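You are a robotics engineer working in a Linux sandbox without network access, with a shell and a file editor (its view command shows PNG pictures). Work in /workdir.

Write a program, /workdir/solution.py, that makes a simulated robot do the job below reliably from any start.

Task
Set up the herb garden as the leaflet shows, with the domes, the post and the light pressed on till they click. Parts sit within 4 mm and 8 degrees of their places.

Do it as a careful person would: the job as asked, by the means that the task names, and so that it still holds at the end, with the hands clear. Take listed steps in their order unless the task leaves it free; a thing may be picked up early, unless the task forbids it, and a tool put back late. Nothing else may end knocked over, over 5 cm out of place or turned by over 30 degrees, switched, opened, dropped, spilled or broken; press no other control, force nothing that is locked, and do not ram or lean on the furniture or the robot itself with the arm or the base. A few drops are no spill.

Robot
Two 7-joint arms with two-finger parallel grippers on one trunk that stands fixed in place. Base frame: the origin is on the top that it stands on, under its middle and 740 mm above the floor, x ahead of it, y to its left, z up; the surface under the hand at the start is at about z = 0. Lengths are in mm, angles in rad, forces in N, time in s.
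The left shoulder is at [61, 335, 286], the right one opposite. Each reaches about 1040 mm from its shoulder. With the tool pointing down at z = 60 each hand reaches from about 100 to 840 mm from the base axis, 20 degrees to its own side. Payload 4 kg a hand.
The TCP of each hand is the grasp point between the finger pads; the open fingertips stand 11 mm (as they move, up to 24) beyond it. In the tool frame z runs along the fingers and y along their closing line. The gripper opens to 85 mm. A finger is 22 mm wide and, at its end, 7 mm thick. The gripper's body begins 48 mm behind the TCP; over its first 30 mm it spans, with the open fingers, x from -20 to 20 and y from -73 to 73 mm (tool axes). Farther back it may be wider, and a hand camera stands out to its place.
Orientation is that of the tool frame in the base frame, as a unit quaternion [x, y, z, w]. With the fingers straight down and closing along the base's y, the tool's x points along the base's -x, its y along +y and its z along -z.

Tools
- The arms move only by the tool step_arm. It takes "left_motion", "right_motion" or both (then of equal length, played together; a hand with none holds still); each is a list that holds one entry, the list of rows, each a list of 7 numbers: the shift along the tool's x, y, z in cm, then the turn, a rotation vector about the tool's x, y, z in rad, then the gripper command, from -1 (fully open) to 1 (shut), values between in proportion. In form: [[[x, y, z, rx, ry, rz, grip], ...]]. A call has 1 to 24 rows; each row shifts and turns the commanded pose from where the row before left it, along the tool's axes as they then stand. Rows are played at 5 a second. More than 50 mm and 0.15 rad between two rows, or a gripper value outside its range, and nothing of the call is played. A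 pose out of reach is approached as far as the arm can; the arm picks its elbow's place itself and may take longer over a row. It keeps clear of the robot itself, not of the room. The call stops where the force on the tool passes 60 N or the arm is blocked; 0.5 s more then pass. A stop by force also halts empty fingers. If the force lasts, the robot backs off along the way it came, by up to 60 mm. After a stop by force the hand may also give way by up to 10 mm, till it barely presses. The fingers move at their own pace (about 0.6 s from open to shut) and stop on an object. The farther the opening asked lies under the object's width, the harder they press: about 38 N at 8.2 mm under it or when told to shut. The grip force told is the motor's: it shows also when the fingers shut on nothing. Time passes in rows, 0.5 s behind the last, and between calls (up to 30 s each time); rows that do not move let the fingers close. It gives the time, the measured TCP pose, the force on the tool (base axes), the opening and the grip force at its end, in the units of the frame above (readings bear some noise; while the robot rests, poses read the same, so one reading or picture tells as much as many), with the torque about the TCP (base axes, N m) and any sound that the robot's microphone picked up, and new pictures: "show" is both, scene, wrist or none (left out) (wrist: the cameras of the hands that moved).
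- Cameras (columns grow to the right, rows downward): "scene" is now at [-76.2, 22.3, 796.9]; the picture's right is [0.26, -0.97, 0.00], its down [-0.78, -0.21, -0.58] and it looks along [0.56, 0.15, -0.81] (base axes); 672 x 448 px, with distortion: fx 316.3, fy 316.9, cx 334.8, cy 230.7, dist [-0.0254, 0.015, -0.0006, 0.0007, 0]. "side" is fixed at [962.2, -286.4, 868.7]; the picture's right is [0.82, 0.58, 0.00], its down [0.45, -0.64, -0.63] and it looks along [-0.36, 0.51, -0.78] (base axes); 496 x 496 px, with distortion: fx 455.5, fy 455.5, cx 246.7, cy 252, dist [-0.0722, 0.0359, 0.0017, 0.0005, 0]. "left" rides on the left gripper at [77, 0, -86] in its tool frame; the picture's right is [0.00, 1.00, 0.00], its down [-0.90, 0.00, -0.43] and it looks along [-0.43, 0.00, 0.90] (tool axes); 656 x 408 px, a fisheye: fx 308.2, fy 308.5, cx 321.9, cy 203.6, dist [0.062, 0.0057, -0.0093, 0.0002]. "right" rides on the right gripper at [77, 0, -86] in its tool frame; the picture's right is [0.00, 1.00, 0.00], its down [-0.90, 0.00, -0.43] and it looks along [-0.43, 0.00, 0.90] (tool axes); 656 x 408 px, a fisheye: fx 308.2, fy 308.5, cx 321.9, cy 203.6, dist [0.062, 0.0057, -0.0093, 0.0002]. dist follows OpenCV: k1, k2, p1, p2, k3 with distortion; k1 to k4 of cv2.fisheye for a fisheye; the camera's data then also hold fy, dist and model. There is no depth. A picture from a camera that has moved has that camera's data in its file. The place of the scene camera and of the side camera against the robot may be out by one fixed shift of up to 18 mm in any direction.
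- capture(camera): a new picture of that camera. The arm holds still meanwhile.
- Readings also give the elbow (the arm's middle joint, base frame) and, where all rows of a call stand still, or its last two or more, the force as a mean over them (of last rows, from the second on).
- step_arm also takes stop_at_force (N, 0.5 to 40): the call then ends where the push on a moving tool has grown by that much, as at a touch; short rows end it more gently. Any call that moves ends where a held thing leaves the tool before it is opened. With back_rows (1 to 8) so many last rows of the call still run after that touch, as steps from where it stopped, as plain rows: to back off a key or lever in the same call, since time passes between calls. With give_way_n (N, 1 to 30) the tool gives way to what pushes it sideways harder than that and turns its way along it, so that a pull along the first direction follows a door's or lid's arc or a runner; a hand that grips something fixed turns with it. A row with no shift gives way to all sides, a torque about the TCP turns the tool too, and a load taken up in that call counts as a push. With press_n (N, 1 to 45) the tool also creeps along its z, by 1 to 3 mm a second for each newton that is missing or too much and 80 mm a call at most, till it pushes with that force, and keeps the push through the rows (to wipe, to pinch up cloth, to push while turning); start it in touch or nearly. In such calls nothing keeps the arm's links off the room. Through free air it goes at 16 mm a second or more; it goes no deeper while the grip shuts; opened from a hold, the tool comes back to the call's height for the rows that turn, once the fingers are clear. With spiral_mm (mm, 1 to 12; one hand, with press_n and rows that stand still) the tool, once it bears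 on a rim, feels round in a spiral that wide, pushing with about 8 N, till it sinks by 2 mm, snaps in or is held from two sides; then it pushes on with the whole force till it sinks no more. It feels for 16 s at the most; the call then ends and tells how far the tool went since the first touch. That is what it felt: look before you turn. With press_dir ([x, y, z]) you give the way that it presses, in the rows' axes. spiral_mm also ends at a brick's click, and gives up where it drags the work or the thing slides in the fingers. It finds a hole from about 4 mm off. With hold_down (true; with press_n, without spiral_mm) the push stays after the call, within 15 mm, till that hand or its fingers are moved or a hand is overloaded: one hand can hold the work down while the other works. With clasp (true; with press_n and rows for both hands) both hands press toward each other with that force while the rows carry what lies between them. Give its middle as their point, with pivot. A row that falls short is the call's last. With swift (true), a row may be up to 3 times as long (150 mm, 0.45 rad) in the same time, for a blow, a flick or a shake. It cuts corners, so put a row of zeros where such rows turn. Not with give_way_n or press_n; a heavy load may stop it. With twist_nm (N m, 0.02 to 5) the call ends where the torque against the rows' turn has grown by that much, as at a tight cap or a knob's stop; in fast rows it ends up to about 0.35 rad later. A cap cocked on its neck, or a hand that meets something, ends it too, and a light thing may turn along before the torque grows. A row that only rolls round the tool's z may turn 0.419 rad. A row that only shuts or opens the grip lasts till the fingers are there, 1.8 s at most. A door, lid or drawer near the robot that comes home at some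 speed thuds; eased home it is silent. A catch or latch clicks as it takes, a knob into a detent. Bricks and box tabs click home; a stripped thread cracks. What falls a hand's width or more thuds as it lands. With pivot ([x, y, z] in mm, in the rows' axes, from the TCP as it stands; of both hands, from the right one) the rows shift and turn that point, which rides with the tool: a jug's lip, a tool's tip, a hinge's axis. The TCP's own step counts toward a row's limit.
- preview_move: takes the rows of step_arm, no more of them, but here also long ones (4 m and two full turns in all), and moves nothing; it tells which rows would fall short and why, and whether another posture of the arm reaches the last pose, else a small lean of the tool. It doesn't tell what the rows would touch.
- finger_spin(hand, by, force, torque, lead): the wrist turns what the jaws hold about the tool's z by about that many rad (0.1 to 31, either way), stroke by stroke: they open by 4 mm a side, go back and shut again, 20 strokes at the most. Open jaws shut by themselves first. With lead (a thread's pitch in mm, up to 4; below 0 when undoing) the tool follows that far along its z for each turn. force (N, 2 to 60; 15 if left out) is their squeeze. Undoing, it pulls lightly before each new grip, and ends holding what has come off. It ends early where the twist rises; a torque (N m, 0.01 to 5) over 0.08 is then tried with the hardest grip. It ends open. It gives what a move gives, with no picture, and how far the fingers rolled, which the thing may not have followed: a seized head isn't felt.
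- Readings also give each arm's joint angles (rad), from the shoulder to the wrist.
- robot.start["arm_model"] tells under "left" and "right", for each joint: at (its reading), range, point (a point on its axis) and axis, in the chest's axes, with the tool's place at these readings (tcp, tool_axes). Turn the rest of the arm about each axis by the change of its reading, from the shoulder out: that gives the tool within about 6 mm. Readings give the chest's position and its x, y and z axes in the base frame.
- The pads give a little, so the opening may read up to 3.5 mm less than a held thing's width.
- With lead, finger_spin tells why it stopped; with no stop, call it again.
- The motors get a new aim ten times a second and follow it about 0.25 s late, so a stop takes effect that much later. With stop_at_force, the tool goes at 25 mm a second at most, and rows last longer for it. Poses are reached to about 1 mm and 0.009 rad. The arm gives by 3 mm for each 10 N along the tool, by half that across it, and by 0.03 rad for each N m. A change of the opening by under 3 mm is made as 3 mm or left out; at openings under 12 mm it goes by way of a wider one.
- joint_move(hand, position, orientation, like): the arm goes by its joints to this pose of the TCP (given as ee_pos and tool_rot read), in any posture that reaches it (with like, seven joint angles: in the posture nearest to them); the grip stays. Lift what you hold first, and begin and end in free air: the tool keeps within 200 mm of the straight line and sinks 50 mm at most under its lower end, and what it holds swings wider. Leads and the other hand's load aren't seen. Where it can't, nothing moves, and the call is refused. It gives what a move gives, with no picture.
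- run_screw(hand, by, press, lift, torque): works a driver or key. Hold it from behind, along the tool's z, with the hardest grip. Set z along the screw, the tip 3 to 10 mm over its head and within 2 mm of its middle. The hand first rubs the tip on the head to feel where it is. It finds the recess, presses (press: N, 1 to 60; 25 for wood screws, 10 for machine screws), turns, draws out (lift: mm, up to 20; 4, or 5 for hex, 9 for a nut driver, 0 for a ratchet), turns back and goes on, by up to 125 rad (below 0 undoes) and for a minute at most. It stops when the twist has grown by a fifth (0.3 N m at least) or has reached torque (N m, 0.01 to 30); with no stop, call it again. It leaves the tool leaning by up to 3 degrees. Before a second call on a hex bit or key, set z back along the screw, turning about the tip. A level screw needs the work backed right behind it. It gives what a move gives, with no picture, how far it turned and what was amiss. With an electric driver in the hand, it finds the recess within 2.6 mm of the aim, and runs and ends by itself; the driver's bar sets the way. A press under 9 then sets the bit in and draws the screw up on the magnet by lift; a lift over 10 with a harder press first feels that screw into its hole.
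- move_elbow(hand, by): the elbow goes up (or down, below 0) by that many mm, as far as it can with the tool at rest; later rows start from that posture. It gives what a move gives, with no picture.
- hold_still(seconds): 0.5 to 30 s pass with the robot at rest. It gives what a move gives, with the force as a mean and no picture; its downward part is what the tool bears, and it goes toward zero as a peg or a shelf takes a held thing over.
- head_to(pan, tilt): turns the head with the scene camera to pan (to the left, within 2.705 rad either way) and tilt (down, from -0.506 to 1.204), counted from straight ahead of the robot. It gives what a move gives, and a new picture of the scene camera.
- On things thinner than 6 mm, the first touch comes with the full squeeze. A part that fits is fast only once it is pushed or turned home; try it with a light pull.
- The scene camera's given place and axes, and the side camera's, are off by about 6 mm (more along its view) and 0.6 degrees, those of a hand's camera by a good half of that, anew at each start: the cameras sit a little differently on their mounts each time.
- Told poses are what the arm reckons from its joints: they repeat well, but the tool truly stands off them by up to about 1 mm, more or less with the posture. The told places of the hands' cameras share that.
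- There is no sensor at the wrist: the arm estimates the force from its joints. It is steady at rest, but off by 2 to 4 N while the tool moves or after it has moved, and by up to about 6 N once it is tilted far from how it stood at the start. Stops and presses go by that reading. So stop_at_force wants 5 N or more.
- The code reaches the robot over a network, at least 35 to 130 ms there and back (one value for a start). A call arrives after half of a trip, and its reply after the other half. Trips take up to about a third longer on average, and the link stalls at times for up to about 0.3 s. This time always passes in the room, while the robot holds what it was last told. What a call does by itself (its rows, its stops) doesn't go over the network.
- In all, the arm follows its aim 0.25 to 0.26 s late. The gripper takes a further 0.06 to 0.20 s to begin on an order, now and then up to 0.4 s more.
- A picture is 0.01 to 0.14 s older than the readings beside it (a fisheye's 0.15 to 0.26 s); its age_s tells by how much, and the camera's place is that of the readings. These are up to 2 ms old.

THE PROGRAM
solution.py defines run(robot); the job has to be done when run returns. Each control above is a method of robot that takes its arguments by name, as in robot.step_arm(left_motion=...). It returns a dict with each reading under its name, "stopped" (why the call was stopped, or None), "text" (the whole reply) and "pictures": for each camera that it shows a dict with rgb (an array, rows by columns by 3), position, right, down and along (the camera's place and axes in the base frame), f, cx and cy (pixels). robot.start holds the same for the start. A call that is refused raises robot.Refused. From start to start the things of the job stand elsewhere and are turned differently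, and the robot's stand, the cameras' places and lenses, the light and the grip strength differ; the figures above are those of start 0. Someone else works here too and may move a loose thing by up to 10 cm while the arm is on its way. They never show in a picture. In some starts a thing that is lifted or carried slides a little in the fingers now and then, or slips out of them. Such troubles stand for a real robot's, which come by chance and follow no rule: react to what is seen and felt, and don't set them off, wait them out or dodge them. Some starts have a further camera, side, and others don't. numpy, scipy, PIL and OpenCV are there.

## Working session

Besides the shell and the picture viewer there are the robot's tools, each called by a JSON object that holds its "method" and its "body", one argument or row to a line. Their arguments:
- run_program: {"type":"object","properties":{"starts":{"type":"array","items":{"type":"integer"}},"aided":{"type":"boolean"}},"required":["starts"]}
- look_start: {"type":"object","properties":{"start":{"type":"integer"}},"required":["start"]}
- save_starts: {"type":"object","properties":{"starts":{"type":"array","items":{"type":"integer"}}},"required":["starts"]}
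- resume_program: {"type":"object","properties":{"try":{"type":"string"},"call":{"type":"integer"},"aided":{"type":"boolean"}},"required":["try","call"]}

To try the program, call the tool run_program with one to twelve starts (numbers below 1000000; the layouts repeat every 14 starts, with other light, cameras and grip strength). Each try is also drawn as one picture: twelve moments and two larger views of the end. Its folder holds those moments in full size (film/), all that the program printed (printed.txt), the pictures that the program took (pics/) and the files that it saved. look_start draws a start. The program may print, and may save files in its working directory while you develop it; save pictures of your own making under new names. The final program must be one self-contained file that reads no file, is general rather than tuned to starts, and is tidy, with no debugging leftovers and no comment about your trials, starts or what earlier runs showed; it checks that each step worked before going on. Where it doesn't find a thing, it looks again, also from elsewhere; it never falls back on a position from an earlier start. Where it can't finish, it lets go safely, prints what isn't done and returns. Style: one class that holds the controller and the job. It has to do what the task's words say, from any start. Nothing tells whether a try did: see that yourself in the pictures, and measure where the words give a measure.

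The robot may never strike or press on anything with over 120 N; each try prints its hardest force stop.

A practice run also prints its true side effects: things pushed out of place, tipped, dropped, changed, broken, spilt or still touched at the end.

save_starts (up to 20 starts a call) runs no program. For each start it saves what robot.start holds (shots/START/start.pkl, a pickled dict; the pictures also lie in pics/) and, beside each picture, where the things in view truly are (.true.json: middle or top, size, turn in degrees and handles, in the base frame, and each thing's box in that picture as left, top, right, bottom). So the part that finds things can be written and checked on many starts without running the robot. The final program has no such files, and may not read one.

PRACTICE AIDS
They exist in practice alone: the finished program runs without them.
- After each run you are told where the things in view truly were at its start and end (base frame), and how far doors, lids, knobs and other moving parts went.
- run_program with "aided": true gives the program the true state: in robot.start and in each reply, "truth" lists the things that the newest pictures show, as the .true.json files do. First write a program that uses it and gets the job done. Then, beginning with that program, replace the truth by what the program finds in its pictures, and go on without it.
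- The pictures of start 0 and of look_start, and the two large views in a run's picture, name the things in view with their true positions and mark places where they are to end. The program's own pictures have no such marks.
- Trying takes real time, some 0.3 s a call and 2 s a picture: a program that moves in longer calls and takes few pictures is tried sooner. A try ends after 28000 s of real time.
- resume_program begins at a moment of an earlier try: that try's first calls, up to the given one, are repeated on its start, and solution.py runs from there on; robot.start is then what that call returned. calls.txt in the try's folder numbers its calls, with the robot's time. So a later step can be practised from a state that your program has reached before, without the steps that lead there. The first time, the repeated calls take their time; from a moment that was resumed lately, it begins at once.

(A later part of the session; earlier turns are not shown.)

```bash
cd /workdir && cat dev/src/a_head.py dev/src/b_shapes.py
```

```text
"""Sets up the herb garden with the left arm and the camera on its hand.

Lengths are in mm and poses are 4 x 4 matrices in the base frame. Every thing has a model made of convex
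solids. The models are fitted to the pictures, before and after each grip, and the same solids keep the
hand clear of whatever it isn't meant to touch.
"""
from functools import lru_cache
from itertools import product
from types import SimpleNamespace

import cv2
import numpy as np
from scipy.ndimage import gaussian_filter1d
from scipy.spatial import ConvexHull
from scipy.spatial.transform import Rotation


class Record(SimpleNamespace):
    """A bundle of named values that equals only itself."""
    __eq__, __ne__, __hash__ = object.__eq__, object.__ne__, object.__hash__


# ---------------------------------------------------------------- geometry

def unit(v):
    return v / np.maximum(np.linalg.norm(v, axis=-1, keepdims=True), 1e-9)


def shift(x=0.0, y=0.0, z=0.0):
    offset = np.stack(np.broadcast_arrays(x, y, z), -1)
    out = np.tile(np.eye(4), offset.shape[:-1] + (1, 1))
    out[..., :3, 3] = offset
    return out


def motion(offset, rotvec):
    """Poses from offsets and rotation vectors."""
    rotvec = np.asarray(rotvec, float)
    out = np.tile(np.eye(4), rotvec.shape[:-1] + (1, 1))
    out[..., :3, :3] = Rotation.from_rotvec(rotvec.reshape(-1, 3)).as_matrix().reshape(rotvec.shape + (3,))
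    out[..., :3, 3] = offset
    return out


def turn(axis, degrees):
    return motion(0.0, np.radians(degrees)[..., None] * np.eye(3)["xyz".index(axis)])


def rotvec(pose):
    return Rotation.from_matrix(pose[..., :3, :3].reshape(-1, 3, 3)).as_rotvec().reshape(pose.shape[:-2] + (3,))


def inverse(pose):
    return np.linalg.inv(pose)


def apply(pose, points):
    return np.asarray(points, float) @ np.swapaxes(pose[..., :3, :3], -1, -2) + pose[..., None, :3, 3]


def apart(a, b):
    """The distance in mm and the angle in degrees between poses."""
    between = inverse(a) @ b
    return np.linalg.norm(between[..., :3, 3], axis=-1), np.degrees(np.linalg.norm(rotvec(between), axis=-1))


def between(a, b, shares):
    """Poses on the straight way from a to b."""
    shares = np.asarray(shares, float)[:, None]
    step = inverse(a) @ b
    return a @ motion(shares * step[:3, 3], shares * rotvec(step))


def lean(pose):
    """The angle of a pose's z axis from the vertical, in degrees."""
    return np.degrees(np.arccos(np.clip(pose[..., 2, 2], -1, 1)))


def heading_of(pose):
    return np.degrees(np.arctan2(pose[..., 1, 0], pose[..., 0, 0]))


def pointing(x, y, z, heading, tilt=0.0):
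    """A tool pose: fingers down, camera toward the heading, then tilted that way."""
    return shift(x, y, z) @ turn("z", heading) @ turn("y", -np.asarray(tilt)) @ turn("x", 180)


# ---------------------------------------------------------------- solids

def outline(half_x, half_y, radius, z, x=0.0, y=0.0):
    """A level rectangle with rounded corners, anticlockwise."""
    steps = 8 if radius else 1
    angle = (np.arange(4 * steps) + 0.5) * np.pi / 2 / steps
    way = np.c_[np.cos(angle), np.sin(angle)]
    points = np.sign(way) * [half_x - radius, half_y - radius] + way * radius / np.cos(angle[0]) + [x, y]
    return np.c_[points, np.full(len(points), float(z))]


def circle(radius, z, x=0.0):
    return outline(radius, radius, radius, z, x)


def trapezium(near_half, far_half, half_y, z, y=0.0):
    return np.array([[far_half, y + half_y, z], [-far_half, y + half_y, z],
                     [-near_half, y - half_y, z], [near_half, y - half_y, z]], float)


def edge_points(starts, ends, first, second, spacing):
    """Points along edges, each with its edge's direction, its share of the length and both faces' normals."""
    length = np.linalg.norm(ends - starts, axis=1)
    pieces = np.ceil(length / spacing).astype(int)
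    edge = np.repeat(np.arange(len(starts)), pieces)
    share = (np.arange(len(edge)) - np.repeat(np.cumsum(pieces) - pieces, pieces) + 0.5) / pieces[edge]
    along = (ends - starts)[edge]
    return Record(points=starts[edge] + share[:, None] * along, along=along / pieces[edge, None],
                  first=first[edge], second=second[edge])


def solid(*rings, colour=None, spacing=6.0):
    """The convex body through level outlines with equally many corners, given from the bottom up."""
    corner = np.array(rings)
    after = np.roll(corner, -1, 1)
    side = unit(np.cross(after[:-1] - corner[:-1] + after[1:] - corner[1:], corner[1:] - corner[:-1]))
    up = np.tile([0.0, 0.0, 1.0], (1, corner.shape[1], 1))
    faces = np.concatenate([-up, side, up])
    edges = edge_points(*(np.concatenate([level.reshape(-1, 3), rising.reshape(-1, 3)]) for level, rising in
                          ((corner, corner[:-1]), (after, corner[1:]), (faces[:-1], np.roll(side, 1, 1)),
                           (faces[1:], side))), spacing)
    normals = np.vstack([-up[0, 0], side.reshape(-1, 3), up[0, 0]])
    corners = corner.reshape(-1, 3)
    return Record(corners=corners, normals=normals, offsets=(corners @ normals.T).max(0), edges=edges, colour=colour,
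                  low=corners.min(0), high=corners.max(0))


def box(half_x, half_y, z0, z1, radius=0.0, x=0.0, y=0.0, **options):
    return solid(outline(half_x, half_y, radius, z0, x, y), outline(half_x, half_y, radius, z1, x, y), **options)


def lathe(*profile, **options):
    return solid(*(circle(radius, z) for radius, z in profile), **options)


def opening_rim(ring):
    """The edge of an opening in a top face."""
    up = np.tile([0.0, 0.0, 1.0], (len(ring), 1))
    return edge_points(ring, np.roll(ring, -1, 0), up, up, 5.0)


def distance(body, points, limit):
    """A lower bound of the points' distances from a solid, up to the limit."""
    if points.size > 60000 and len(points) > 1:
        return np.concatenate([distance(body, half, limit) for half in np.array_split(points, 2)])
    out = np.full(points.shape[:-1], float(limit))
    near = np.all((points > body.low - limit) & (points < body.high + limit), -1)
    if near.any():
        inner = points[near]
        planes = (inner @ body.normals.T - body.offsets).max(1)
        beyond = np.linalg.norm(np.maximum(np.maximum(body.low - inner, inner - body.high), 0), axis=1)
        out[near] = np.minimum(np.where(planes > 0, np.maximum(planes, beyond), planes), limit)
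    return out


def thinned(points, spacing):
    return points[np.unique(np.round(points / spacing), axis=0, return_index=True)[1]]


def skin(solids, spacing):
    """Points that cover the corners and edges of solids."""
    return thinned(np.vstack([body.corners for body in solids] + [body.edges.points for body in solids]), spacing)


def fingertip(opening):
    """How far the fingertips stand beyond the TCP."""
    return np.sqrt(57.15 ** 2 - (opening / 2 - 4.93) ** 2) - 32.05


def finger_solids(opening):
    inner, tip, out = opening / 2, fingertip(opening), []
    for side in (1, -1):
        def ring(half_x, y0, y1, z):
            return outline(half_x, (y1 - y0) / 2, 0, z, y=side * (y0 + y1) / 2)
        out += [solid(ring(11, inner, inner + 12, tip - 37), ring(11, inner, inner + 7.5, tip), spacing=5.0),
                solid(ring(20, inner - 3, inner + 32, tip - 58), ring(20, inner - 3, inner + 32, tip - 45),
                      ring(14, inner, inner + 20, tip - 35), spacing=9.0),
                solid(ring(20, 5, 69, -92), ring(20, inner - 3, inner + 32, tip - 58), spacing=12.0)]
    return out


CAMERA = (76.8, 0.0, -86.1)
PALM = [box(20, 30, -78, -50, spacing=8.0), box(36, 43, -100, -78, spacing=14.0),
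        box(22, 22, -119, -75, x=83, spacing=11.0), box(14, 22, -130, -88, x=-51, spacing=11.0),
        box(45, 45, -175, -140, x=40, spacing=15.0), box(25, 16, -140, -105, x=60, spacing=15.0),
        lathe(*((46, z) for z in (-175, -150, -125, -100)))]
PALM_POINTS = np.vstack([skin(PALM[:-1], 5.0), PALM[-1].corners[::2]])


@lru_cache
def hand_points(opening):
    return np.vstack([skin(finger_solids(opening), 3.0), PALM_POINTS])


# ---------------------------------------------------------------- the things

BOARD_TOP = 10.0
DECK_TOP = 82.0
SOCKET_Y = 73.5
HOLES = (-86.0, 0.0, 86.0)
RIB_X = 43.0


def visible_edges(solids, rims):
    """The edge points of the coloured solids and of the rims, without those that lie within another solid."""
    groups = [(body.edges, body.colour, body) for body in solids if body.colour] + [(rim, "", None) for rim in rims]
    keep = [np.all([distance(other, edges.points, 1.0) > 0.3 for other in solids if other is not body] + [
        np.ones(len(edges.points), bool)], 0) if body else slice(None) for edges, _, body in groups]
    merged = Record(**{name: np.vstack([np.empty((0, 3))] + [getattr(group[0], name)[kept] for group, kept in
                                                             zip(groups, keep)])
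                       for name in ("points", "along", "first", "second")})
    merged.colour = np.concatenate([[]] + [np.full(len(group[0].points[kept]), group[1])
                                           for group, kept in zip(groups, keep)])
    merged.sharp = (merged.colour == "") | ((merged.first * merged.second).sum(1) < 0.7)
    return merged


def kind(name, solids, rims=(), lies=(), rests=(), tilts=(0,), rolls=(0,), twins=(np.eye(4),), round=False):
    """A kind of thing.

    Other than upright, it can be set down turned about its x axis by `lies`, and is often found turned by `rests`.
    After a fall it may be turned by any of the `tilts` about x and `rolls` about y. `twins` are moves that hardly show.
    """
    corners = np.vstack([body.corners for body in solids])
    middle = (corners.min(0) + corners.max(0)) / 2

    def resting(tilts, rolls=(0,)):
        ways = [turn("x", tilt) @ turn("y", roll) @ shift(*-middle) for tilt in tilts for roll in rolls]
        return [shift(z=-apply(way, corners)[:, 2].min()) @ way for way in ways]

    return Record(name=name, solids=solids, edges=visible_edges(solids, rims), corners=corners, middle=middle,
                  radius=np.linalg.norm(corners - middle, axis=1).max(), skin=skin(solids, 7.0), round=round,
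                  stands=resting((0, *lies)), rests=resting((0, *lies, *rests)), tumbles=resting(tilts, rolls),
                  twins=twins)


ANY_TILT = range(0, 181, 20)
TANK = kind("tank", [box(135, 58, 0, 78, 28, colour="white"), box(21.8, 16.5, 0, 78, y=SOCKET_Y, colour="white")],
            [opening_rim(outline(131.3, 54.2, 26, 78)), opening_rim(trapezium(14.7, 10.6, 9.5, 78, SOCKET_Y))],
            twins=turn("z", [0, 180]))
DECK = kind("deck", [box(134.8, 58, 5.5, 10, 28, colour="black"), box(130, 53, 0, 5.5, 24, colour="black"),
                     box(2.5, 17, 10, 23, x=RIB_X), box(2.5, 17, 10, 23, x=-RIB_X)],
            [opening_rim(circle(19.7, 10, x)) for x in HOLES], tilts=range(-45, 46, 15), rolls=range(-24, 25, 12))
BASKET = kind("basket", [lathe((12.3, 0), (19.5, 39), colour="white"), lathe((24.6, 39), (24.6, 41), colour="white"),
                         lathe((21.8, 41), (21.8, 52), colour="white")], [opening_rim(circle(18.1, 52))],
              lies=[74, 180], tilts=ANY_TILT, round=True)
PLUG = kind("plug", [lathe((8, 0), (14.3, 40), (14.3, 56), colour="brown")], lies=[82, 180],
            tilts=ANY_TILT, round=True)
DOME = kind("dome", [lathe((24.3, 0), (24.4, 11.5), (23.3, 17), (21.2, 22.3), (16.7, 27.8), colour="blue")],
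            lies=[113, 180], rests=[20], tilts=ANY_TILT, round=True)
POST = kind("post", [solid(trapezium(14, 10, 9, 0), trapezium(14, 10, 9, 35), colour="black"),
                     solid(trapezium(11.3, 7.9, 6.8, 35), trapezium(11.3, 7.9, 6.8, 199), colour="white")],
            rests=[90], tilts=range(30, 151, 12), twins=turn("z", [0, 102, 180, 258]))
LIGHT = kind("light", [box(115, 26.5, 2, 20, 23, colour="white"), box(15.7, 17, 5, 20, y=43, colour="white"),
                       box(19, 14.4, 0, 22, y=SOCKET_Y, colour="white")],
             tilts=range(-80, 81, 20), rolls=range(-36, 37, 12))
PARTS_BOARD = kind("parts board", [box(130, 150, 0, 9.5, 12, colour="green"), box(18, 115, 9.5, 24, x=-22),
                                   box(16, 3, 9.5, 26, x=104, y=62), box(16, 3, 9.5, 26, x=104, y=-29)],
                   [opening_rim(shift(y=y)[:3, 3] + circle(11.4, 24, -22)) for y in (-90, 0, 90)],
                   twins=turn("z", [0, 90, 180, 270]))
FAR_BOARD = kind("far board", [box(140, 150, 0, 9.5, 12, colour="green")], twins=turn("z", [0, 90]))

LEAFLET = kind("leaflet", [solid(outline(210, 10, 0, 0, y=-10), outline(210, 8, 0, 8, y=-12), colour="white"),
                           solid(outline(210, 1, 0, 8, y=-5), outline(210, 1, 0, 80, y=-41), colour="white"),
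                           solid(outline(210, 95, 0, 0, y=-97), outline(210, 2, 0, 268, y=-137))],
               twins=shift(np.arange(-80, 81, 40)))

SCENERY = (PARTS_BOARD, FAR_BOARD, LEAFLET)

# Room that the left hand leaves to its own arm's foot and to the head's mast.
TRUNK = kind("trunk", [box(50, 50, 0, 340, 50, x=60, y=332), box(60, 60, 0, 900, 60, x=-25)])
# Room that is left free round a part for the hand to get at it.
ELBOW_ROOM = kind("elbow room", [box(110, 110, 0, 100, 110)])


def grip_family(point, headings, pitches, width, depth, squeeze, play, cost=0.0, fits=True, aside=0.0, skew=0.0,
                roll=0.0):
    """Grips that close on a point of a thing, `depth` behind the fingertips.

    The jaws come `play` wider than the thing and shut to `squeeze` under its width. With `aside`, a pitched
    finger meets the point that much nearer to its lower corner. With `skew` they come turned by that angle and
    straighten the thing as they shut. A `roll` of 90 degrees has them close along the thing's z axis. `fits` tells
    whether the grips serve to fit the thing.
    """
    def tool(heading, pitch):
        return (shift(*point) @ turn("z", heading) @ turn("x", roll) @ pointing(0, 0, 0, 0, pitch)
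                @ shift(x=aside * np.sign(pitch), z=depth - fingertip(width)))

    return [Record(tool=tool(heading + skew, pitch), hold=tool(heading, pitch), width=width,
                   wide=min(width + play, 85.0), shut=max(width - squeeze, 0.0), cost=cost + min(abs(pitch), 80) / 12,
                   fits=fits)
            for heading in headings for pitch in pitches]


def both_ways(*angles):
    return [sign * angle for angle in angles for sign in (1, -1)]


def low_grips(x, y, headings, pitches, width, floor, **options):
    """Grips on a low thing whose fingers end just over the floor, however they are pitched."""
    return [grip for pitch in pitches for grip in
            grip_family((x, y, floor + 11 * abs(np.sin(np.radians(pitch)))), headings, [pitch], width, 0.0, **options)]


AROUND = range(0, 360, 15)
DECK.grips = [grip for x in (RIB_X, -RIB_X) for grip in
              low_grips(x, 0, (90, 270), [0] + both_ways(8, 16, 24), 5.0, 12.0, squeeze=5, play=26)]
UPTURNED = both_ways(*range(90, 180, 15)) + [180]
BASKET.grips = (grip_family((0, 0, 48.5), AROUND, [0, 10, -10], 43.5, 4.0, 5, 22)
                + grip_family((0, 0, 48.5), AROUND, both_ways(*range(20, 81, 10)), 49.0, 9.0, 6, 18, 1.0)
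                + grip_family((0, 0, 37), AROUND, UPTURNED, 49.0, 7.0, 6, 18, fits=False))
PLUG.grips = (grip_family((0, 0, 49), AROUND, [0] + both_ways(*range(10, 81, 10)), 29.0, 6.5, 5, 20)
              + grip_family((0, 0, 43), AROUND, UPTURNED, 29.0, 5.0, 5, 20, fits=False)
              + grip_family((0, 0, 12), AROUND, UPTURNED[-5:], 22.0, 6.0, 6, 20, 5.0, fits=False)
              + [grip for roll in (90, -90) for grip in
                 grip_family((0, 0, 28), AROUND, [0], 56.0, 4.5, 5, 16, 10.0, fits=False, roll=roll)])
DOME.grips = (grip_family((0, 0, 2.5), AROUND, [0], 48.0, 0.0, 9, 18)
              + grip_family((0, 0, 4.0), AROUND, both_ways(10), 48.0, 0.0, 9, 18, 1.0)
              + [grip for pitch in (20, 30, 40) for grip in
                 grip_family((0, 0, 2 + 5 * np.sin(np.radians(pitch))), AROUND, both_ways(pitch), 48.0, 0.0, 9, 18,
                             pitch / 10, aside=6.0)]
              + grip_family((0, 0, 13), AROUND, both_ways(50, 60, 70), 48.0, 6.0, 9, 18, 12.0)
              + grip_family((0, 0, 10), AROUND, both_ways(75) + UPTURNED, 48.0, 7.0, 9, 18, fits=False))
POST.grips = (grip_family((0, 0, 188), (0, 180), [0] + both_ways(10, 20, 30), 14.0, 14.0, 14, 26)
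              + [grip for z, depth, (heading, width) in product((95, 115, 140, 185), (9.5, 5.5, 3.5), ((90, 24), (0, 14)))
                 for grip in grip_family((0, 0, z), (heading, heading + 180), both_ways(70, 80, 90), width, depth,
                                         width, 24, 9.5 - depth + (z - 95) / 5, False)])
LIGHT.grips = (low_grips(0, SOCKET_Y, (90, 270), [0] + both_ways(10, 20, 30), 38.0, 4.0, squeeze=38, play=24)
               + [grip for skew in (0, 12, -12, 24, -24) for x, y, heading, width in
                  ((0, SOCKET_Y, 90, 38.0), (0, 46, 90, 30.0), (42, 0, 0, 54.0), (-42, 0, 0, 54.0),
                   (70, 0, 0, 54.0), (-70, 0, 0, 54.0))
                  for grip in low_grips(x, y, (heading, heading + 180), (0, 25, 40, 50, 56, 61), width, 2.5,
                                        squeeze=width, play=26 + abs(skew), fits=False, skew=skew,
                                        cost=abs(skew) / 3 + np.hypot(x, y - 10) / 20)])

# For each part: how far above its seat it is brought, a rim can catch it and it is surely inside, the height on the
# part of what surrounds the seat, the push that sets it (N), and where a part that clicks can be pressed from above.
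for _part, *_values in ((DECK, 35, 6, 3.5, 0, 8, None), (BASKET, 60, 39, 5, 39, 0, None), (PLUG, 70, 49, 5, 49, 0, None),
                        (DOME, 40, 9, 4, -1, 22, (0, 0, 28.5)), (POST, 55, 28, 16, 0, 30, (0, 0, 199)),
                        (LIGHT, 40, 17, 12.5, 0, 34, (0, SOCKET_Y, 22))):
    _part.lead, _part.entry, _part.inside, _part.ledge, _part.push, _part.button = _values
APPROACH = 55.0
LIFT = 45.0
REGRIP_COST = 20.0
PARKED = pointing(470, 420, 400, -45)

# Places, headings and tilts of the tool from which the hand camera sees the whole work area from all sides.
SURVEY = [(520, 330, 200, -90, 40), (330, 170, 230, -80, 0), (300, 300, 200, -130, 15), (400, 200, 200, 0, 15),
          (500, 200, 190, 0, -25), (600, 170, 250, -50, 20), (760, 260, 200, -20, 40), (850, 150, 190, 20, 50),
          (570, 230, 250, 60, 25), (560, 100, 200, 90, 40), (380, 100, 190, 95, 25), (340, 250, 240, 90, 0)]
UNKNOWN = kind("unknown", [box(520, 200, 0, 120, x=620, y=200),
                           solid(outline(320, 125, 0, 0, 580, -100), outline(320, 55, 0, 280, 580, -170))])
```

```bash
cd /workdir && cat dev/src/e_plan.py
```

```text
    # ------------------------------------------------------------ choosing grips

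    def usable_grips(self, part):
        """The grips of a kind of part whose open fingers come in without touching the part itself."""
        if part.name not in self.grip_lists:
            itself = [Record(kind=part, pose=np.eye(4))]
            wide = np.array([grip.wide for grip in part.grips])
            tools = np.array([grip.tool for grip in part.grips])
            gap = np.zeros(len(tools))
            for opening in np.unique(wide):
                chosen, points = wide == opening, hand_points(opening)
                gap[chosen] = np.min([self.gaps(tools[chosen] @ shift(z=-back), points, itself, 3.0)
                                      for back in (0, 15, 35)], 0)
            self.grip_lists[part.name] = [grip for grip, room in zip(part.grips, gap) if room > 1.0]
        return self.grip_lists[part.name]

    def reach_cost(self, tools, lift, things):
        """What it costs the arm to come to the tool poses along the fingers and from above."""
        joints, miss = self.solve(tools)
        cost = self.strain(joints, miss) + self.distrust(tools)
        for other in (tools, tools @ shift(z=-APPROACH), shift(z=lift) @ tools):
            alive = np.isfinite(cost)
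            if alive.any():
                reached, miss = self.solve(other[alive], joints[alive])
                cost[alive] = np.maximum(cost[alive], self.strain(reached, miss))
                cost[alive] += np.where(self.arm_room(reached, things) < 10, np.inf, 0)
        return cost

    def rate(self, thing, tools, grips, lift, releasing=False):
        """What it costs to have the hand on the thing at the tool poses; infinite where it can't be."""
        openings = np.array([min(grip.width + 12, grip.wide) if releasing else grip.wide for grip in grips])
        sizes = np.c_[openings, [grip.width for grip in grips]]
        _, first, same = np.unique(np.c_[np.round(tools[:, :3].reshape(-1, 12), 2) + 0.0, sizes], axis=0,
                                   return_index=True, return_inverse=True)
        tools, sizes = tools[first], sizes[first]
        things = self.obstacles(thing)
        cost = self.reach_cost(tools, lift, things[:-1])
        for opening, width in np.unique(sizes, axis=0):
            alive = np.flatnonzero(np.isfinite(cost) & (sizes == [opening, width]).all(1))
            wide, shut = hand_points(opening), hand_points(width)
            for points, way, least in ((wide, lambda at: at, 0.7), (shut, lambda at: at, 0.7),
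                                       (wide, lambda at: shift(z=8) @ at, 2.0),
                                       (wide, lambda at: at @ shift(z=-25), 2.0),
                                       (wide, lambda at: at @ shift(z=-APPROACH), 4.0),
                                       (shut, lambda at: shift(z=lift / 2) @ at, 2.0),
                                       (shut, lambda at: shift(z=lift) @ at, 4.0)):
                if len(alive):
                    room = self.room(way(tools[alive]), points, things)
                    cost[alive] += np.where(room < least, np.inf, (least > 1) * 0.7 * np.maximum(9 - room, 0))
                    alive = alive[room >= least]
        return cost[same.ravel()]

    def release_height(self, grip, pose, floor):
        """How far above the pose a thing must be let go for the fingers to stay over the floor."""
        lowest = apply(pose @ grip.hold, skin(finger_solids(grip.width)[::3], 3.0))[..., 2].min(-1)
        return np.maximum(floor + 2 - lowest, 0)

    def fitting_costs(self, thing, grips, seats):
        """For each grip, the cost of fitting the thing with it and the best of the seat's equal poses."""
        floor = seats[0][2, 3] + thing.kind.ledge
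        tools = np.concatenate([shift(z=self.release_height(grip, seats[0], floor)) @ seats @ grip.hold
                                for grip in grips])
        cost = self.rate(thing, tools, [grip for grip in grips for _ in seats], thing.kind.lead, True)
        cost = cost.reshape(len(grips), -1) + 0.5 * np.abs(self.elbow_up(tools)[:, 6]).reshape(len(grips), -1)
        return cost.min(1), cost.argmin(1)

    def picking_costs(self, thing, pose, grips):
        tools = pose @ np.array([grip.tool for grip in grips])
        return (self.rate(thing, tools, grips, LIFT) + [grip.cost for grip in grips]
                + 0.5 * np.abs(self.elbow_up(tools)[:, 6]) + lean(tools @ turn("x", 180)) / 25)

    def plan(self, thing):
        """A grip that leads to a free seat, or else one that leads to a spot where the thing can be gripped anew."""
        seats = self.free_poses(thing.kind)
        grips = self.usable_grips(thing.kind)
        costs = self.picking_costs(thing, thing.pose, grips)
        takes = [(cost, grip) for cost, grip in zip(costs, grips) if np.isfinite(cost)]
        if not takes:
            raise Setback("no grip reaches the " + thing.kind.name)
        direct = [(cost, grip) for cost, grip in takes if grip.fits]
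        if direct:
            fitting, which = self.fitting_costs(thing, [grip for _, grip in direct], seats)
            total = fitting + [cost for cost, _ in direct]
            best = total.argmin()
            if np.isfinite(total[best]):
                return Record(grip=direct[best][1], seat=which[best], spot=None, cost=total[best])
        return self.plan_spot(thing, seats, takes)

    def plan_or_none(self, thing):
        try:
            return self.plan(thing)
        except Setback:
            return None

    def plan_clearing(self, thing):
        """A loose neighbour that keeps the hand from a thing, and a grip to take that one away with."""
        others = self.obstacles(thing, *self.garden(), *self.of_kind(*SCENERY))[:-1]
        gaps = [self.gaps(thing.pose[None], thing.kind.skin, [other], 80.0)[0] for other in others]
        near = [(others[i], others[i].pose) for i in np.argsort(gaps) if gaps[i] < 80]
        needed = []
        for count, (other, _) in enumerate(near):
            other.pose = None
            if self.plan_or_none(thing):
                needed = near[count::-1]
                break
        for other, pose in near:
            other.pose = pose
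        for other, _ in needed:
            plan = self.plan_or_none(other)
            if plan:
                return other, plan.grip
        return None

    def plan_nudge(self, thing):
        """Where the shut fingers start and end a stroke that leaves a thing in the open, or else nearer to it.

        They push a round thing from behind, and draw a flat one along by its top.
        """
        part, others = thing.kind, self.obstacles(thing)
        body, middle = apply(thing.pose, part.skin), apply(thing.pose, [part.middle])[0]
        least = np.clip(self.gaps(shift(z=3) @ thing.pose[None], part.skin, others)[0] - 1, -2.5, 0)
        heading, tilt = (grid.ravel() for grid in np.meshgrid(AROUND, [0, 15, 30, 45]))
        fingers, options, strokes = [Record(width=0.0, wide=0.0)] * len(tilt), [], []
        for way, length in product(turn("z", AROUND)[:, :3, 0], (25, 50, 90, 140)):
            track = shift(*np.outer(way, np.linspace(10, length, 8)) + [[0], [0], [3]]) @ thing.pose
            room = self.gaps(track, part.skin, others, 60.0)
            if room.min() > least and self.inland(middle + length * way) > min(self.inland(middle), 50):
                options.append((length / 8 - room[-1] + 10 * self.chance.random(), way, length))
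        for _, way, length in sorted(options, key=lambda option: option[0]):
            if part.round:
                spot = middle + way * (((body - middle) @ way).min() - 19)
                floors = np.nan_to_num(self.bare_height(spot + circle(14, 0)))
                height, length = max(body[:, 2].min(), floors.max()) + 4, length + 10
            else:
                spot = apply(thing.pose, [part.middle * [1, 0.3, 1]])[0]
                height = body[np.linalg.norm((body - spot)[:, :2], axis=1) < 40, 2].max() + 3
            starts = pointing(*spot[:2], height + tilt / 6, heading, tilt) @ shift(z=-fingertip(0.0))
            ends = shift(*length * way) @ starts
            cost = self.rate(None, starts, fingers, LIFT) + self.rate(thing, ends, fingers, LIFT) + tilt / 5
            if np.isfinite(cost).any():
                strokes.append((starts[cost.argmin()], ends[cost.argmin()]))
                after = shift(*length * way) @ thing.pose
                if np.isfinite(self.picking_costs(thing, after, self.usable_grips(part))).any():
                    return strokes[-1]
        if not strokes:
            raise Setback("no grip reaches the " + part.name)
        return strokes[0]

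    def rough_costs(self, spots, floors, grips, slack=0.0):
        """For each spot and grip, a quick estimate of the cost that leaves out what stands around."""
        if len(grips) > 1 and len(spots) * len(grips) > 20000:
            return np.hstack([self.rough_costs(spots, floors, half, slack)
                              for half in (grips[:len(grips) // 2], grips[len(grips) // 2:])])
        tools = spots[:, None] @ np.array([grip.hold for grip in grips])
        lowest = np.transpose([(column[:, 2, :3] @ hand_points(grip.width).T).min(1) + column[:, 2, 3]
                               for column, grip in zip(tools.swapaxes(0, 1), grips)])
        clear = lowest > floors[:, None] + 0.5 - slack
        cost = np.full(clear.shape, np.inf)
        if clear.any():
            joints = self.elbow_up(tools[clear])
            miss = np.linalg.norm((self.forward(joints)[0] - tools[clear])[:, :3, 3], axis=1)
            cost[clear] = self.strain(joints, miss / 5) + np.abs(joints[:, 6]) + lean(tools[clear] @ turn("x", 180)) / 25
        return cost

    def plan_spot(self, thing, seats, takes):
        """The best spot to set the thing down on with one of the grips, on the way to a grip that can fit it."""
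        grips = self.usable_grips(thing.kind)
        spots, floors, spot_costs = self.free_spots(thing, 200000 // len(grips))
        fits = np.array([grip.fits for grip in grips])
        to_go = np.full(len(grips), np.inf)
        to_go[fits] = self.fitting_costs(thing, [grip for grip in grips if grip.fits], seats)[0]
        if not (np.isfinite(to_go).any() and len(spots)):
            raise Setback("no way to bring the " + thing.kind.name + " to its seat")
        table = self.rough_costs(spots, floors, grips) + [grip.cost for grip in grips]
        for _ in range(3):
            by_spot = (table + (spot_costs + (table + to_go).min(1))[:, None]).min(0)
            to_go = np.minimum(to_go, REGRIP_COST + by_spot)
        if len(takes) > 12:
            takes = sorted(takes, key=lambda take: take[0] + by_spot[grips.index(take[1])])[:12]
        spins = turn("z", AROUND if thing.kind.round else [0])
        poses = (spots[:, None] @ spins).reshape(-1, 4, 4)
        spot_of = np.arange(len(poses)) // len(spins)
        so_far = spot_costs[spot_of, None] + [cost for cost, _ in takes]
        rough = (so_far + self.rough_costs(poses, floors[spot_of], [grip for _, grip in takes], 4.0)
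                 + (table + to_go).min(1)[spot_of, None])
        order, plans, onward = np.argsort(rough, None)[:min(np.isfinite(rough).sum(), 1200)], [], {}
        for first in range(0, len(order), 60):
            pose, take = np.unravel_index(order[first:first + 60], rough.shape)
            used = [takes[i][1] for i in take]
            tools = np.array([shift(z=self.release_height(grip, poses[i], floors[spot_of[i]] - 1)) @ poses[i] @ grip.hold
                              for i, grip in zip(pose, used)])
            cost = so_far[pose, take] + self.rate(thing, tools, used, LIFT, True)
            for i in np.flatnonzero(np.isfinite(cost))[:10]:
                spot = spot_of[pose[i]]
                if spot not in onward:
                    best = np.argsort(table[spot] + to_go)[:8]
                    onward[spot] = (self.picking_costs(thing, spots[spot], [grips[j] for j in best]) + to_go[best]).min()
                plans.append(Record(grip=used[i], seat=None, spot=poses[pose[i]], cost=cost[i] + onward[spot]))
            if plans and min(plan.cost for plan in plans) < rough[pose[-1], take[-1]] + 10:
                break
        if not any(np.isfinite(plan.cost) for plan in plans):
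            raise Setback("no spot to set the " + thing.kind.name + " down")
        return min(plans, key=lambda plan: plan.cost)

    def free_spots(self, thing, most):
        """Resting poses on bare table or board with room around them, with the height of each floor and a cost."""
        found, others = [], self.obstacles(thing)
        if self.crowded not in (None, thing) and not self.crowded.seated and self.crowded.pose is not None:
            others.append(Record(kind=ELBOW_ROOM, pose=shift(*self.crowded.pose[:2, 3])))
        for (number, stand), _ in product(enumerate(thing.kind.stands), range(5)):
            x, y, heading = self.chance.uniform([200, -120, 0], [960, 360, 360], (4000, 3)).T
            places, body = shift(x, y, 0) @ turn("z", heading), apply(stand, thing.kind.skin)
            foot = body[body[:, 2] < 3]
            foot = thinned(foot, 1 + len(foot) / 8)
            rim = np.vstack([foot + (30 if thing.kind is POST or number else 10) * unit(foot * [1, 1, 0]), foot])
            height = self.bare_height(apply(places, rim))
            level = height[:, np.abs(rim[:, 0]) < 50].min(1) >= height.max(1)
            floors = height[level].max(1)
            places = shift(z=floors) @ places[level]
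            room = np.minimum(self.gaps(shift(z=40) @ places, thinned(body, 15.0), others, 40.0),
                              4 * self.gaps(shift(z=9) @ places, rim, others, 10.0))
            way = sum(np.linalg.norm(places[:, :2, 3] - other.pose[:2, 3], axis=1) for other in (thing, self.tank))
            cost = way / 100 + (40 - room) / 4 + 10 * number + np.maximum(130 - self.inland(places[:, :3, 3]), 0) / 10
            kept = np.flatnonzero(room > 20)[:most // len(thing.kind.stands) // 5]
            found.append((places[kept] @ stand, floors[kept], cost[kept]))
        return map(np.concatenate, zip(*found))
```

```bash
cd /workdir && cat dev/src/f_job.py
```

```text
    # ------------------------------------------------------------ handling

    def rise(self):
        """Lifts the hand clear of the table, after backing it out along its fingers as far as that takes."""
        start, points, ways = self.tool(), self.moving_points(), []
        for back in (30, 70, 120) if self.held is None and start[2, 3] < 150 else (0, 30, 70, 120):
            out = start @ shift(z=-back)
            top = shift(z=max(145 - apply(out, points)[:, 2].min(), 30)) @ out
            room = self.gaps(between(out, top, [0.35, 0.7, 1]), points, self.obstacles(), 4.0).min()
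            ways.append((room - back / 30, out, top))
        _, out, top = max(ways, key=lambda way: way[0])
        self.line(out, 10.0)
        self.line(top, 15.0)

    def holding(self):
        return self.width() > max(self.grip.shut + 0.8, 2.0) and abs(self.width() - self.grip.width) < 9

    def expect_holding(self):
        if not self.holding():
            raise Setback("the " + self.held.kind.name + " slipped out")

    def sight(self, thing):
        """Looks at a thing that the hand is about to take."""
        view, before = self.look(), thing.pose
        self.check(view, thing)
        spin = 0.01 if thing.kind.round and lean(before) < 5 else 4
        if self.follow([thing], [view], (4, 4, 0.3, 0.3, 0.3, spin)) is False:
            self.lose(thing)
            raise Setback("moved: " + thing.kind.name)
        if np.linalg.norm(apply(thing.pose - before, [thing.kind.middle])) > 5:
            raise Setback("the " + thing.kind.name + " has shifted")
        if thing.kind is POST:
            self.check_key(thing, view)

    def check_key(self, post, view):
        """Makes sure how the post is turned about its length, which shows only from near."""
        pose, options = post.pose, []
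        for twin in self.twins(POST, pose):
            post.pose = pose @ twin
            self.fit([post], [view], [FLAT if lean(pose) < 5 else (2, 2, 1.5, 1, 1, 1)], (5, 3, 2, 2))
            options.append((self.agreement([post], [view])[0], post.pose))
        agreement, best = max(options, key=lambda option: option[0])
        post.pose = pose
        if agreement > options[0][0] + self.key_margin and apart(pose, best)[1] > 12:
            post.pose = best
            self.key_margin *= 1.6
            raise Setback("the post is turned otherwise")

    def fetch(self, thing, grip):
        """Picks a thing up, looking at it twice on the way in."""
        self.grip = grip
        self.travel(thing.pose @ grip.tool @ shift(z=-APPROACH), grip.wide)
        self.sight(thing)
        self.settle(thing.pose @ grip.tool @ shift(z=-22), tolerance=2.0)
        self.sight(thing)
        goal = thing.pose @ grip.tool
        try:
            self.settle(goal)
            self.set_jaws(grip.shut)
            if not self.holding():
                raise Setback("the fingers missed the " + thing.kind.name)
        except Setback:
            self.set_jaws(grip.wide)
            self.lose(thing, fell=True)
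            raise
        self.held, self.taken_from, self.misses = thing, thing.pose, 0
        self.as_gripped = shift(*(inverse(self.tool()) @ goal)[:3, 3] * [1, 0, 1]) @ inverse(grip.hold)
        thing.in_hand = self.as_gripped
        self.expect_free(self.line(shift(z=LIFT) @ goal, 12.0))
        self.inspect()

    def inspect(self, least=0.35):
        """Looks at the held thing and past it; returns the garden's offset in that view."""
        view = self.look()
        self.expect_holding()
        self.fit_in_hand(view)
        return self.check(view, least=least)

    def let_go(self):
        thing, grip = self.held, self.grip
        thing.pose = self.tool() @ thing.in_hand
        self.set_jaws(min(grip.width + 12, grip.wide))
        self.held = None
        self.line(self.tool() @ shift(z=-APPROACH), 12.0)

    def set_down(self, spot):
        """Stands the held thing on a spot."""
        thing = self.held
        self.travel(shift(z=LIFT) @ spot @ inverse(thing.in_hand))
        self.inspect()
        self.settle(shift(z=8) @ spot @ inverse(thing.in_hand), tolerance=2.0)
        if thing.kind is POST:
            self.inspect()
            self.settle(shift(z=8) @ spot @ inverse(thing.in_hand), tolerance=2.0)
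        self.line(shift(z=-11) @ self.tool(), 3.0, stop_at_force=5)
        self.line(shift(z=0.4) @ self.tool())
        self.let_go()
        thing.pose = shift(*(thing.pose - spot)[:2, 3]) @ spot
        if lean(spot) > 10:
            self.lose(thing)
        elif not self.follow([thing], [self.look()], (3, 3, 0.3, 0.3, 0.3, 3)):
            self.lose(thing, fell=True)
            raise Setback("the " + thing.kind.name + " didn't stay")

    def nudge(self, thing):
        """Slides a thing that can't be taken where it lies into the open."""
        start, end = self.plan_nudge(thing)
        self.travel(start @ shift(z=-APPROACH), 0.0)
        self.sight(thing)
        try:
            self.settle(start, tolerance=2.0)
            if thing.kind.round:
                self.line(end, 5.0, stop_at_force=6)
                self.line(between(self.tool(), start, [0.15])[0])
            else:
                self.line(shift(z=-10) @ start, 3.0, stop_at_force=5)
                self.line(shift(*(end - start)[:3, 3]) @ self.tool(), 7.0, **self.pressing(7))
            self.rise()
        finally:
            self.lose(thing, fell=True)

    def make_room(self, thing):
        """Gets a thing within the hand's reach: takes a neighbour away, or else pushes the thing."""
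        self.crowded = thing
        clearing = self.plan_clearing(thing)
        if clearing:
            return self.fetch(*clearing)
        try:
            self.nudge(thing)
        except Setback:
            self.lose(thing, fell=True)
            raise

    def pressing(self, force):
        return {"press_n": force, "press_dir": (-self.tool()[2, :3]).tolist()}

    def press(self, force, rows, **options):
        """Pushes straight down; returns whether something clicked."""
        self.heard = ""
        self.play([self.tool()] * rows, **self.pressing(force), **options)
        return "snap" in self.heard or "click" in self.heard

    def insert(self, seat, index):
        """Puts the held thing into its seat, presses it home and lets go."""
        thing, part = self.held, self.held.kind
        pose = self.seat_poses(seat)[index]
        self.travel(shift(z=part.lead) @ pose @ inverse(thing.in_hand))
        offset = self.inspect(0.55)
        goal = offset @ pose @ inverse(thing.in_hand)
        tip = apply(thing.in_hand, [[0, SOCKET_Y * (part is LIGHT), 0]])[0]
        drop = float(self.release_height(Record(hold=inverse(thing.in_hand), width=self.grip.width), pose,
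                                         pose[2, 3] + part.ledge))
        entered = drop + part.inside

        def height():
            return (apply(self.tool(), [tip]) - apply(goal, [tip]))[0, 2]

        self.settle(shift(z=part.entry + 6) @ goal, tip)
        self.line(shift(z=(drop or -3) - height()) @ self.tool(), 4.0, stop_at_force=7)
        if part.push:
            if height() > 3:
                thing.clicked = self.press(10, 8)
            if height() > entered and not thing.clicked:
                thing.clicked = self.press(12, 2, spiral_mm=4)
            for force in (part.push, min(part.push + 10, 45)) if part.button and height() < entered else ():
                thing.clicked = thing.clicked or self.press(force, 6)
            self.press(3, 4)
        if not thing.clicked:
            self.expect_holding()
            if height() > entered:
                self.line(shift(z=part.lead) @ goal, 10.0)
                self.misses += 1
                self.garden_measured = False
                raise Setback("the " + part.name + " doesn't go in")
            self.check(self.look(), least=0.55)
        self.let_go()
        thing.pose = pose
        self.confirm(thing)

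    def confirm(self, thing):
        """Makes sure that a part that has just been let go is in its seat."""
        view = self.look()
        offset = self.check(view, thing)
        thing.pose = offset @ thing.pose
        there = self.follow([thing], [view], IN_SEAT, 0.45 if thing.clicked else 0.6)
        thing.pose = inverse(offset) @ thing.pose
        if not (there and self.take_seat(thing)):
            thing.clicked = False
            self.lose(thing, fell=True)

    def press_from_above(self, thing):
        """Presses a part that is in its seat with the shut fingers till it clicks."""
        top = apply(thing.pose, [thing.kind.button])[0]
        heading, tilt = (grid.ravel() for grid in np.meshgrid(np.arange(0, 360, 15), [0, 10, 20]))
        tools = pointing(*top, heading, tilt) @ shift(z=-fingertip(0.0) - 1)
        cost = self.rate(thing, tools, [Record(width=0.0, wide=0.0)] * len(tools), LIFT) + tilt
        if not np.isfinite(cost).any():
            raise Setback("the " + thing.kind.name + " can't be pressed")
        self.travel(shift(z=LIFT) @ tools[cost.argmin()], 0.0)
        tool = self.check(self.look()) @ tools[cost.argmin()]
        self.settle(shift(z=thing.kind.entry) @ tool)
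        self.line(shift(z=-4) @ tool, 3.0, stop_at_force=6)
        thing.clicked = self.press(10, 6)
        if self.tool()[2, 3] < tool[2, 3] + thing.kind.inside:
            thing.clicked = thing.clicked or self.press(min(thing.kind.push + 10, 45), 8)
        self.press(3, 4)
        thing.clicked = thing.clicked or self.tool()[2, 3] < tool[2, 3] - 0.3
        self.line(shift(z=LIFT) @ self.tool(), 12.0)
        if not thing.clicked:
            self.unseat(thing)
            raise Setback("the " + thing.kind.name + " doesn't click")

    # ------------------------------------------------------------ the job

    def list_seats(self):
        """The places of the parts in the leaflet's order, each given on the part that carries it."""
        def seat(part, carrier, *offset):
            return Record(kind=part, carrier=carrier, offset=shift(*offset), thing=None)

        tank = Record(thing=self.tank)
        deck, post = seat(DECK, tank, 0, 0, 72), seat(POST, tank, 0, SOCKET_Y, 50)
        baskets = [seat(BASKET, deck, x, 0, -29) for x in HOLES]
        return ([deck] + baskets + [seat(PLUG, basket, 0, 0, 3) for basket in baskets]
                + [seat(DOME, basket, 0, 0, 43) for basket in baskets] + [post, seat(LIGHT, post, 0, -SOCKET_Y, 182)])

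    def seat_poses(self, seat):
        """All the poses that a part may have in a seat."""
        carrier = seat.carrier.thing.pose if seat.carrier.thing else self.seat_poses(seat.carrier)[0]
        turns = AROUND if seat.kind.round else (0, 180) if seat.kind is DECK else (0,)
        return carrier @ seat.offset @ turn("z", np.array(turns))

    def free_seats(self, part):
        return [seat for seat in self.seats if seat.kind is part and seat.thing is None]

    def free_poses(self, part):
        return np.concatenate([self.seat_poses(seat) for seat in self.free_seats(part)])

    def due(self):
        """The kind of part that comes next in the leaflet."""
        return next((seat.kind for seat in self.seats if seat.thing is None), None)

    def take_seat(self, thing):
        """Counts a thing as fitted if it is in a free seat; one that has yet to click may stand a little high."""
        for seat in self.seats:
            if seat.kind is thing.kind and seat.thing is None and seat.carrier.thing:
                poses = self.seat_poses(seat)
                pose = poses[apart(poses, thing.pose)[1].argmin()]
                error = inverse(pose) @ thing.pose
                foot = apply(error, [[0, SOCKET_Y * (thing.kind is LIGHT), 0]])[0] - [0, SOCKET_Y * (thing.kind is LIGHT), 0]
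                high = thing.kind.entry if thing.kind.button else 3.5
                if np.linalg.norm(foot[:2]) < 3.5 and -3.5 < foot[2] < high and lean(error) < 7 and (
                        thing.kind.round or abs(heading_of(error)) < 6):
                    seat.thing, thing.seated, thing.pose = thing, True, pose
                    self.garden_measured &= thing.kind is not DECK
                    return True
        return False

    def unseat(self, thing):
        """Takes a thing off the list of those fitted, so that it is looked for again."""
        next(seat for seat in self.seats if seat.thing is thing).thing = None
        thing.seated = thing.clicked = False
        self.lose(thing, fell=True)

    def choose(self, part):
        """The loose thing of a kind to take next, with its plan if there is any; the awkward ones go first."""
        loose, plans = [thing for thing in self.of_kind(part) if not thing.seated], []
        for thing in sorted(loose, key=lambda thing: -lean(thing.pose)):
            plan = self.plan_or_none(thing)
            if plan and plan.spot is None:
                return thing, plan
            plans += [(thing, plan)] * bool(plan)
        return plans[0] if plans else (loose[self.chance.integers(len(loose))], None)

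    def take_next(self):
        """Picks up the next part. The light is moved into reach early, while the arm can still pass low."""
        early = self.due() is BASKET and not self.light_in_reach
        thing, plan = self.choose(LIGHT if early else self.due())
        if early and (plan is None or plan.spot is None):
            self.light_in_reach = True
        elif plan is None:
            self.make_room(thing)
        else:
            if thing.kind is LIGHT and plan.spot is None:
                self.measure_post()
            self.fetch(thing, plan.grip)

    def deliver(self):
        """Takes the held thing to a free seat, or else to a spot where it can be gripped anew."""
        thing = self.held
        measured = Record(**{**vars(self.grip), "hold": inverse(thing.in_hand)})
        free, poses = self.free_seats(thing.kind), self.free_poses(thing.kind)
        if self.grip.fits and thing.kind is self.due() and self.misses < 2:
            for grip in [measured] + [self.grip] * int(max(apart(measured.hold, self.grip.hold)) < 3.5):
                cost, which = self.fitting_costs(thing, [grip], poses)
                if np.isfinite(cost[0]):
                    number, index = divmod(which[0], len(poses) // len(free))
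                    return self.insert(free[number], index)
        try:
            spot = self.plan_spot(thing, poses, [(0.0, measured)]).spot
        except Setback:
            self.set_down(self.taken_from)
            raise
        self.set_down(spot)

    def advance(self):
        """Does the next piece of the job; returns False once there is none."""
        if self.table is None:
            self.park_right_hand()
            self.survey()
        if any(thing.pose is None for thing in self.things):
            self.search()
        if not self.garden_measured:
            views = self.measure_garden()
            if len(self.garden()) == 2:
                self.fit(self.garden(), views, [FLAT, FLAT], (2.5, 2))
            self.garden_measured = True
        for thing in self.things:
            if not thing.seated and thing is not self.held:
                self.take_seat(thing)
        unpressed = [thing for thing in self.garden()[1:] if thing.kind.button and not thing.clicked]
        if self.held:
            self.deliver()
        elif unpressed:
            self.press_from_above(unpressed[0])
        elif self.due():
            self.take_next()
        else:
            return not self.review()
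        return True

    def review(self):
        """Looks the garden over; returns whether every part that shows is still in its seat."""
        views, amiss = self.measure_garden(), []
        for seat in self.seats:
            agreement, shown = self.agreement([seat.thing], views)
            amiss += [seat.thing] * int(shown > 30 and agreement < 0.35)
        for thing in amiss:
            self.unseat(thing)
        return not amiss

    def measure_post(self):
        """Finds where the top of the fitted post is, which the light will hide."""
        post = self.of_kind(POST)[0]
        views = self.look_from(self.vantages(apply(post.pose, [POST.button])[0] - [0, 0, 25], 3, 110.0))
        if not self.follow([thing for thing in self.garden() if thing is not post], views, STEADY):
            self.lose(self.tank)
            raise Setback("the tank has been moved")
        post.pose = self.seat_poses(self.seats[-2])[0]
        self.fit([post], views, [(0.5, 0.5, 0.5, 0.7, 0.7, 1.5)], (4, 2.5, 1.5, 1.5), [post.pose @ shift(z=15)])

    def recover(self):
        """Gets the hand clear after a setback, and gives up for lost what is no longer in it."""
        self.failed_aims += [self.aim] * (self.aim is not None)
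        self.reply = self.robot.hold_still(seconds=1.0)
        if self.held and not self.holding():
            self.held.pose = self.tool() @ self.held.in_hand
            self.lose(self.held, fell=True)
            self.held = None
            self.set_jaws(self.grip.wide)
        self.rise()

    def attempt(self, step):
        """Runs a step and returns what it returns; after a setback, gets clear and returns True."""
        try:
            return step()
        except Stuck as stuck:
            print("Stopping:", stuck)
            return False
        except (Setback, self.robot.Refused, ValueError) as setback:
            print("Setback:", setback)
            return step == self.recover or self.attempt(self.recover) is not False

    def put_back(self):
        """Frees the hand, if it still holds something."""
        if self.held:
            self.set_down(self.taken_from)

    def lower_and_let_go(self):
        if self.held:
            self.line(shift(z=-self.tool()[2, 3]) @ self.tool(), 5.0, stop_at_force=5)
            self.let_go()

    def run(self):
        best = tries = 0
        while tries < 25 and self.attempt(self.advance):
            tries = 0 if len(self.garden()) > best else tries + 1
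            best = max(best, len(self.garden()))
        for step in (self.put_back, self.put_back, self.lower_and_let_go, lambda: self.travel(PARKED)):
            self.attempt(step)
        undone = [seat.kind.name for seat in self.seats
                  if seat.thing is None or seat.kind.button and not seat.thing.clicked]
        print("Not done: " + ", ".join(undone) if undone else "The herb garden is set up.")


def run(robot):
    HerbGarden(robot).run()
```

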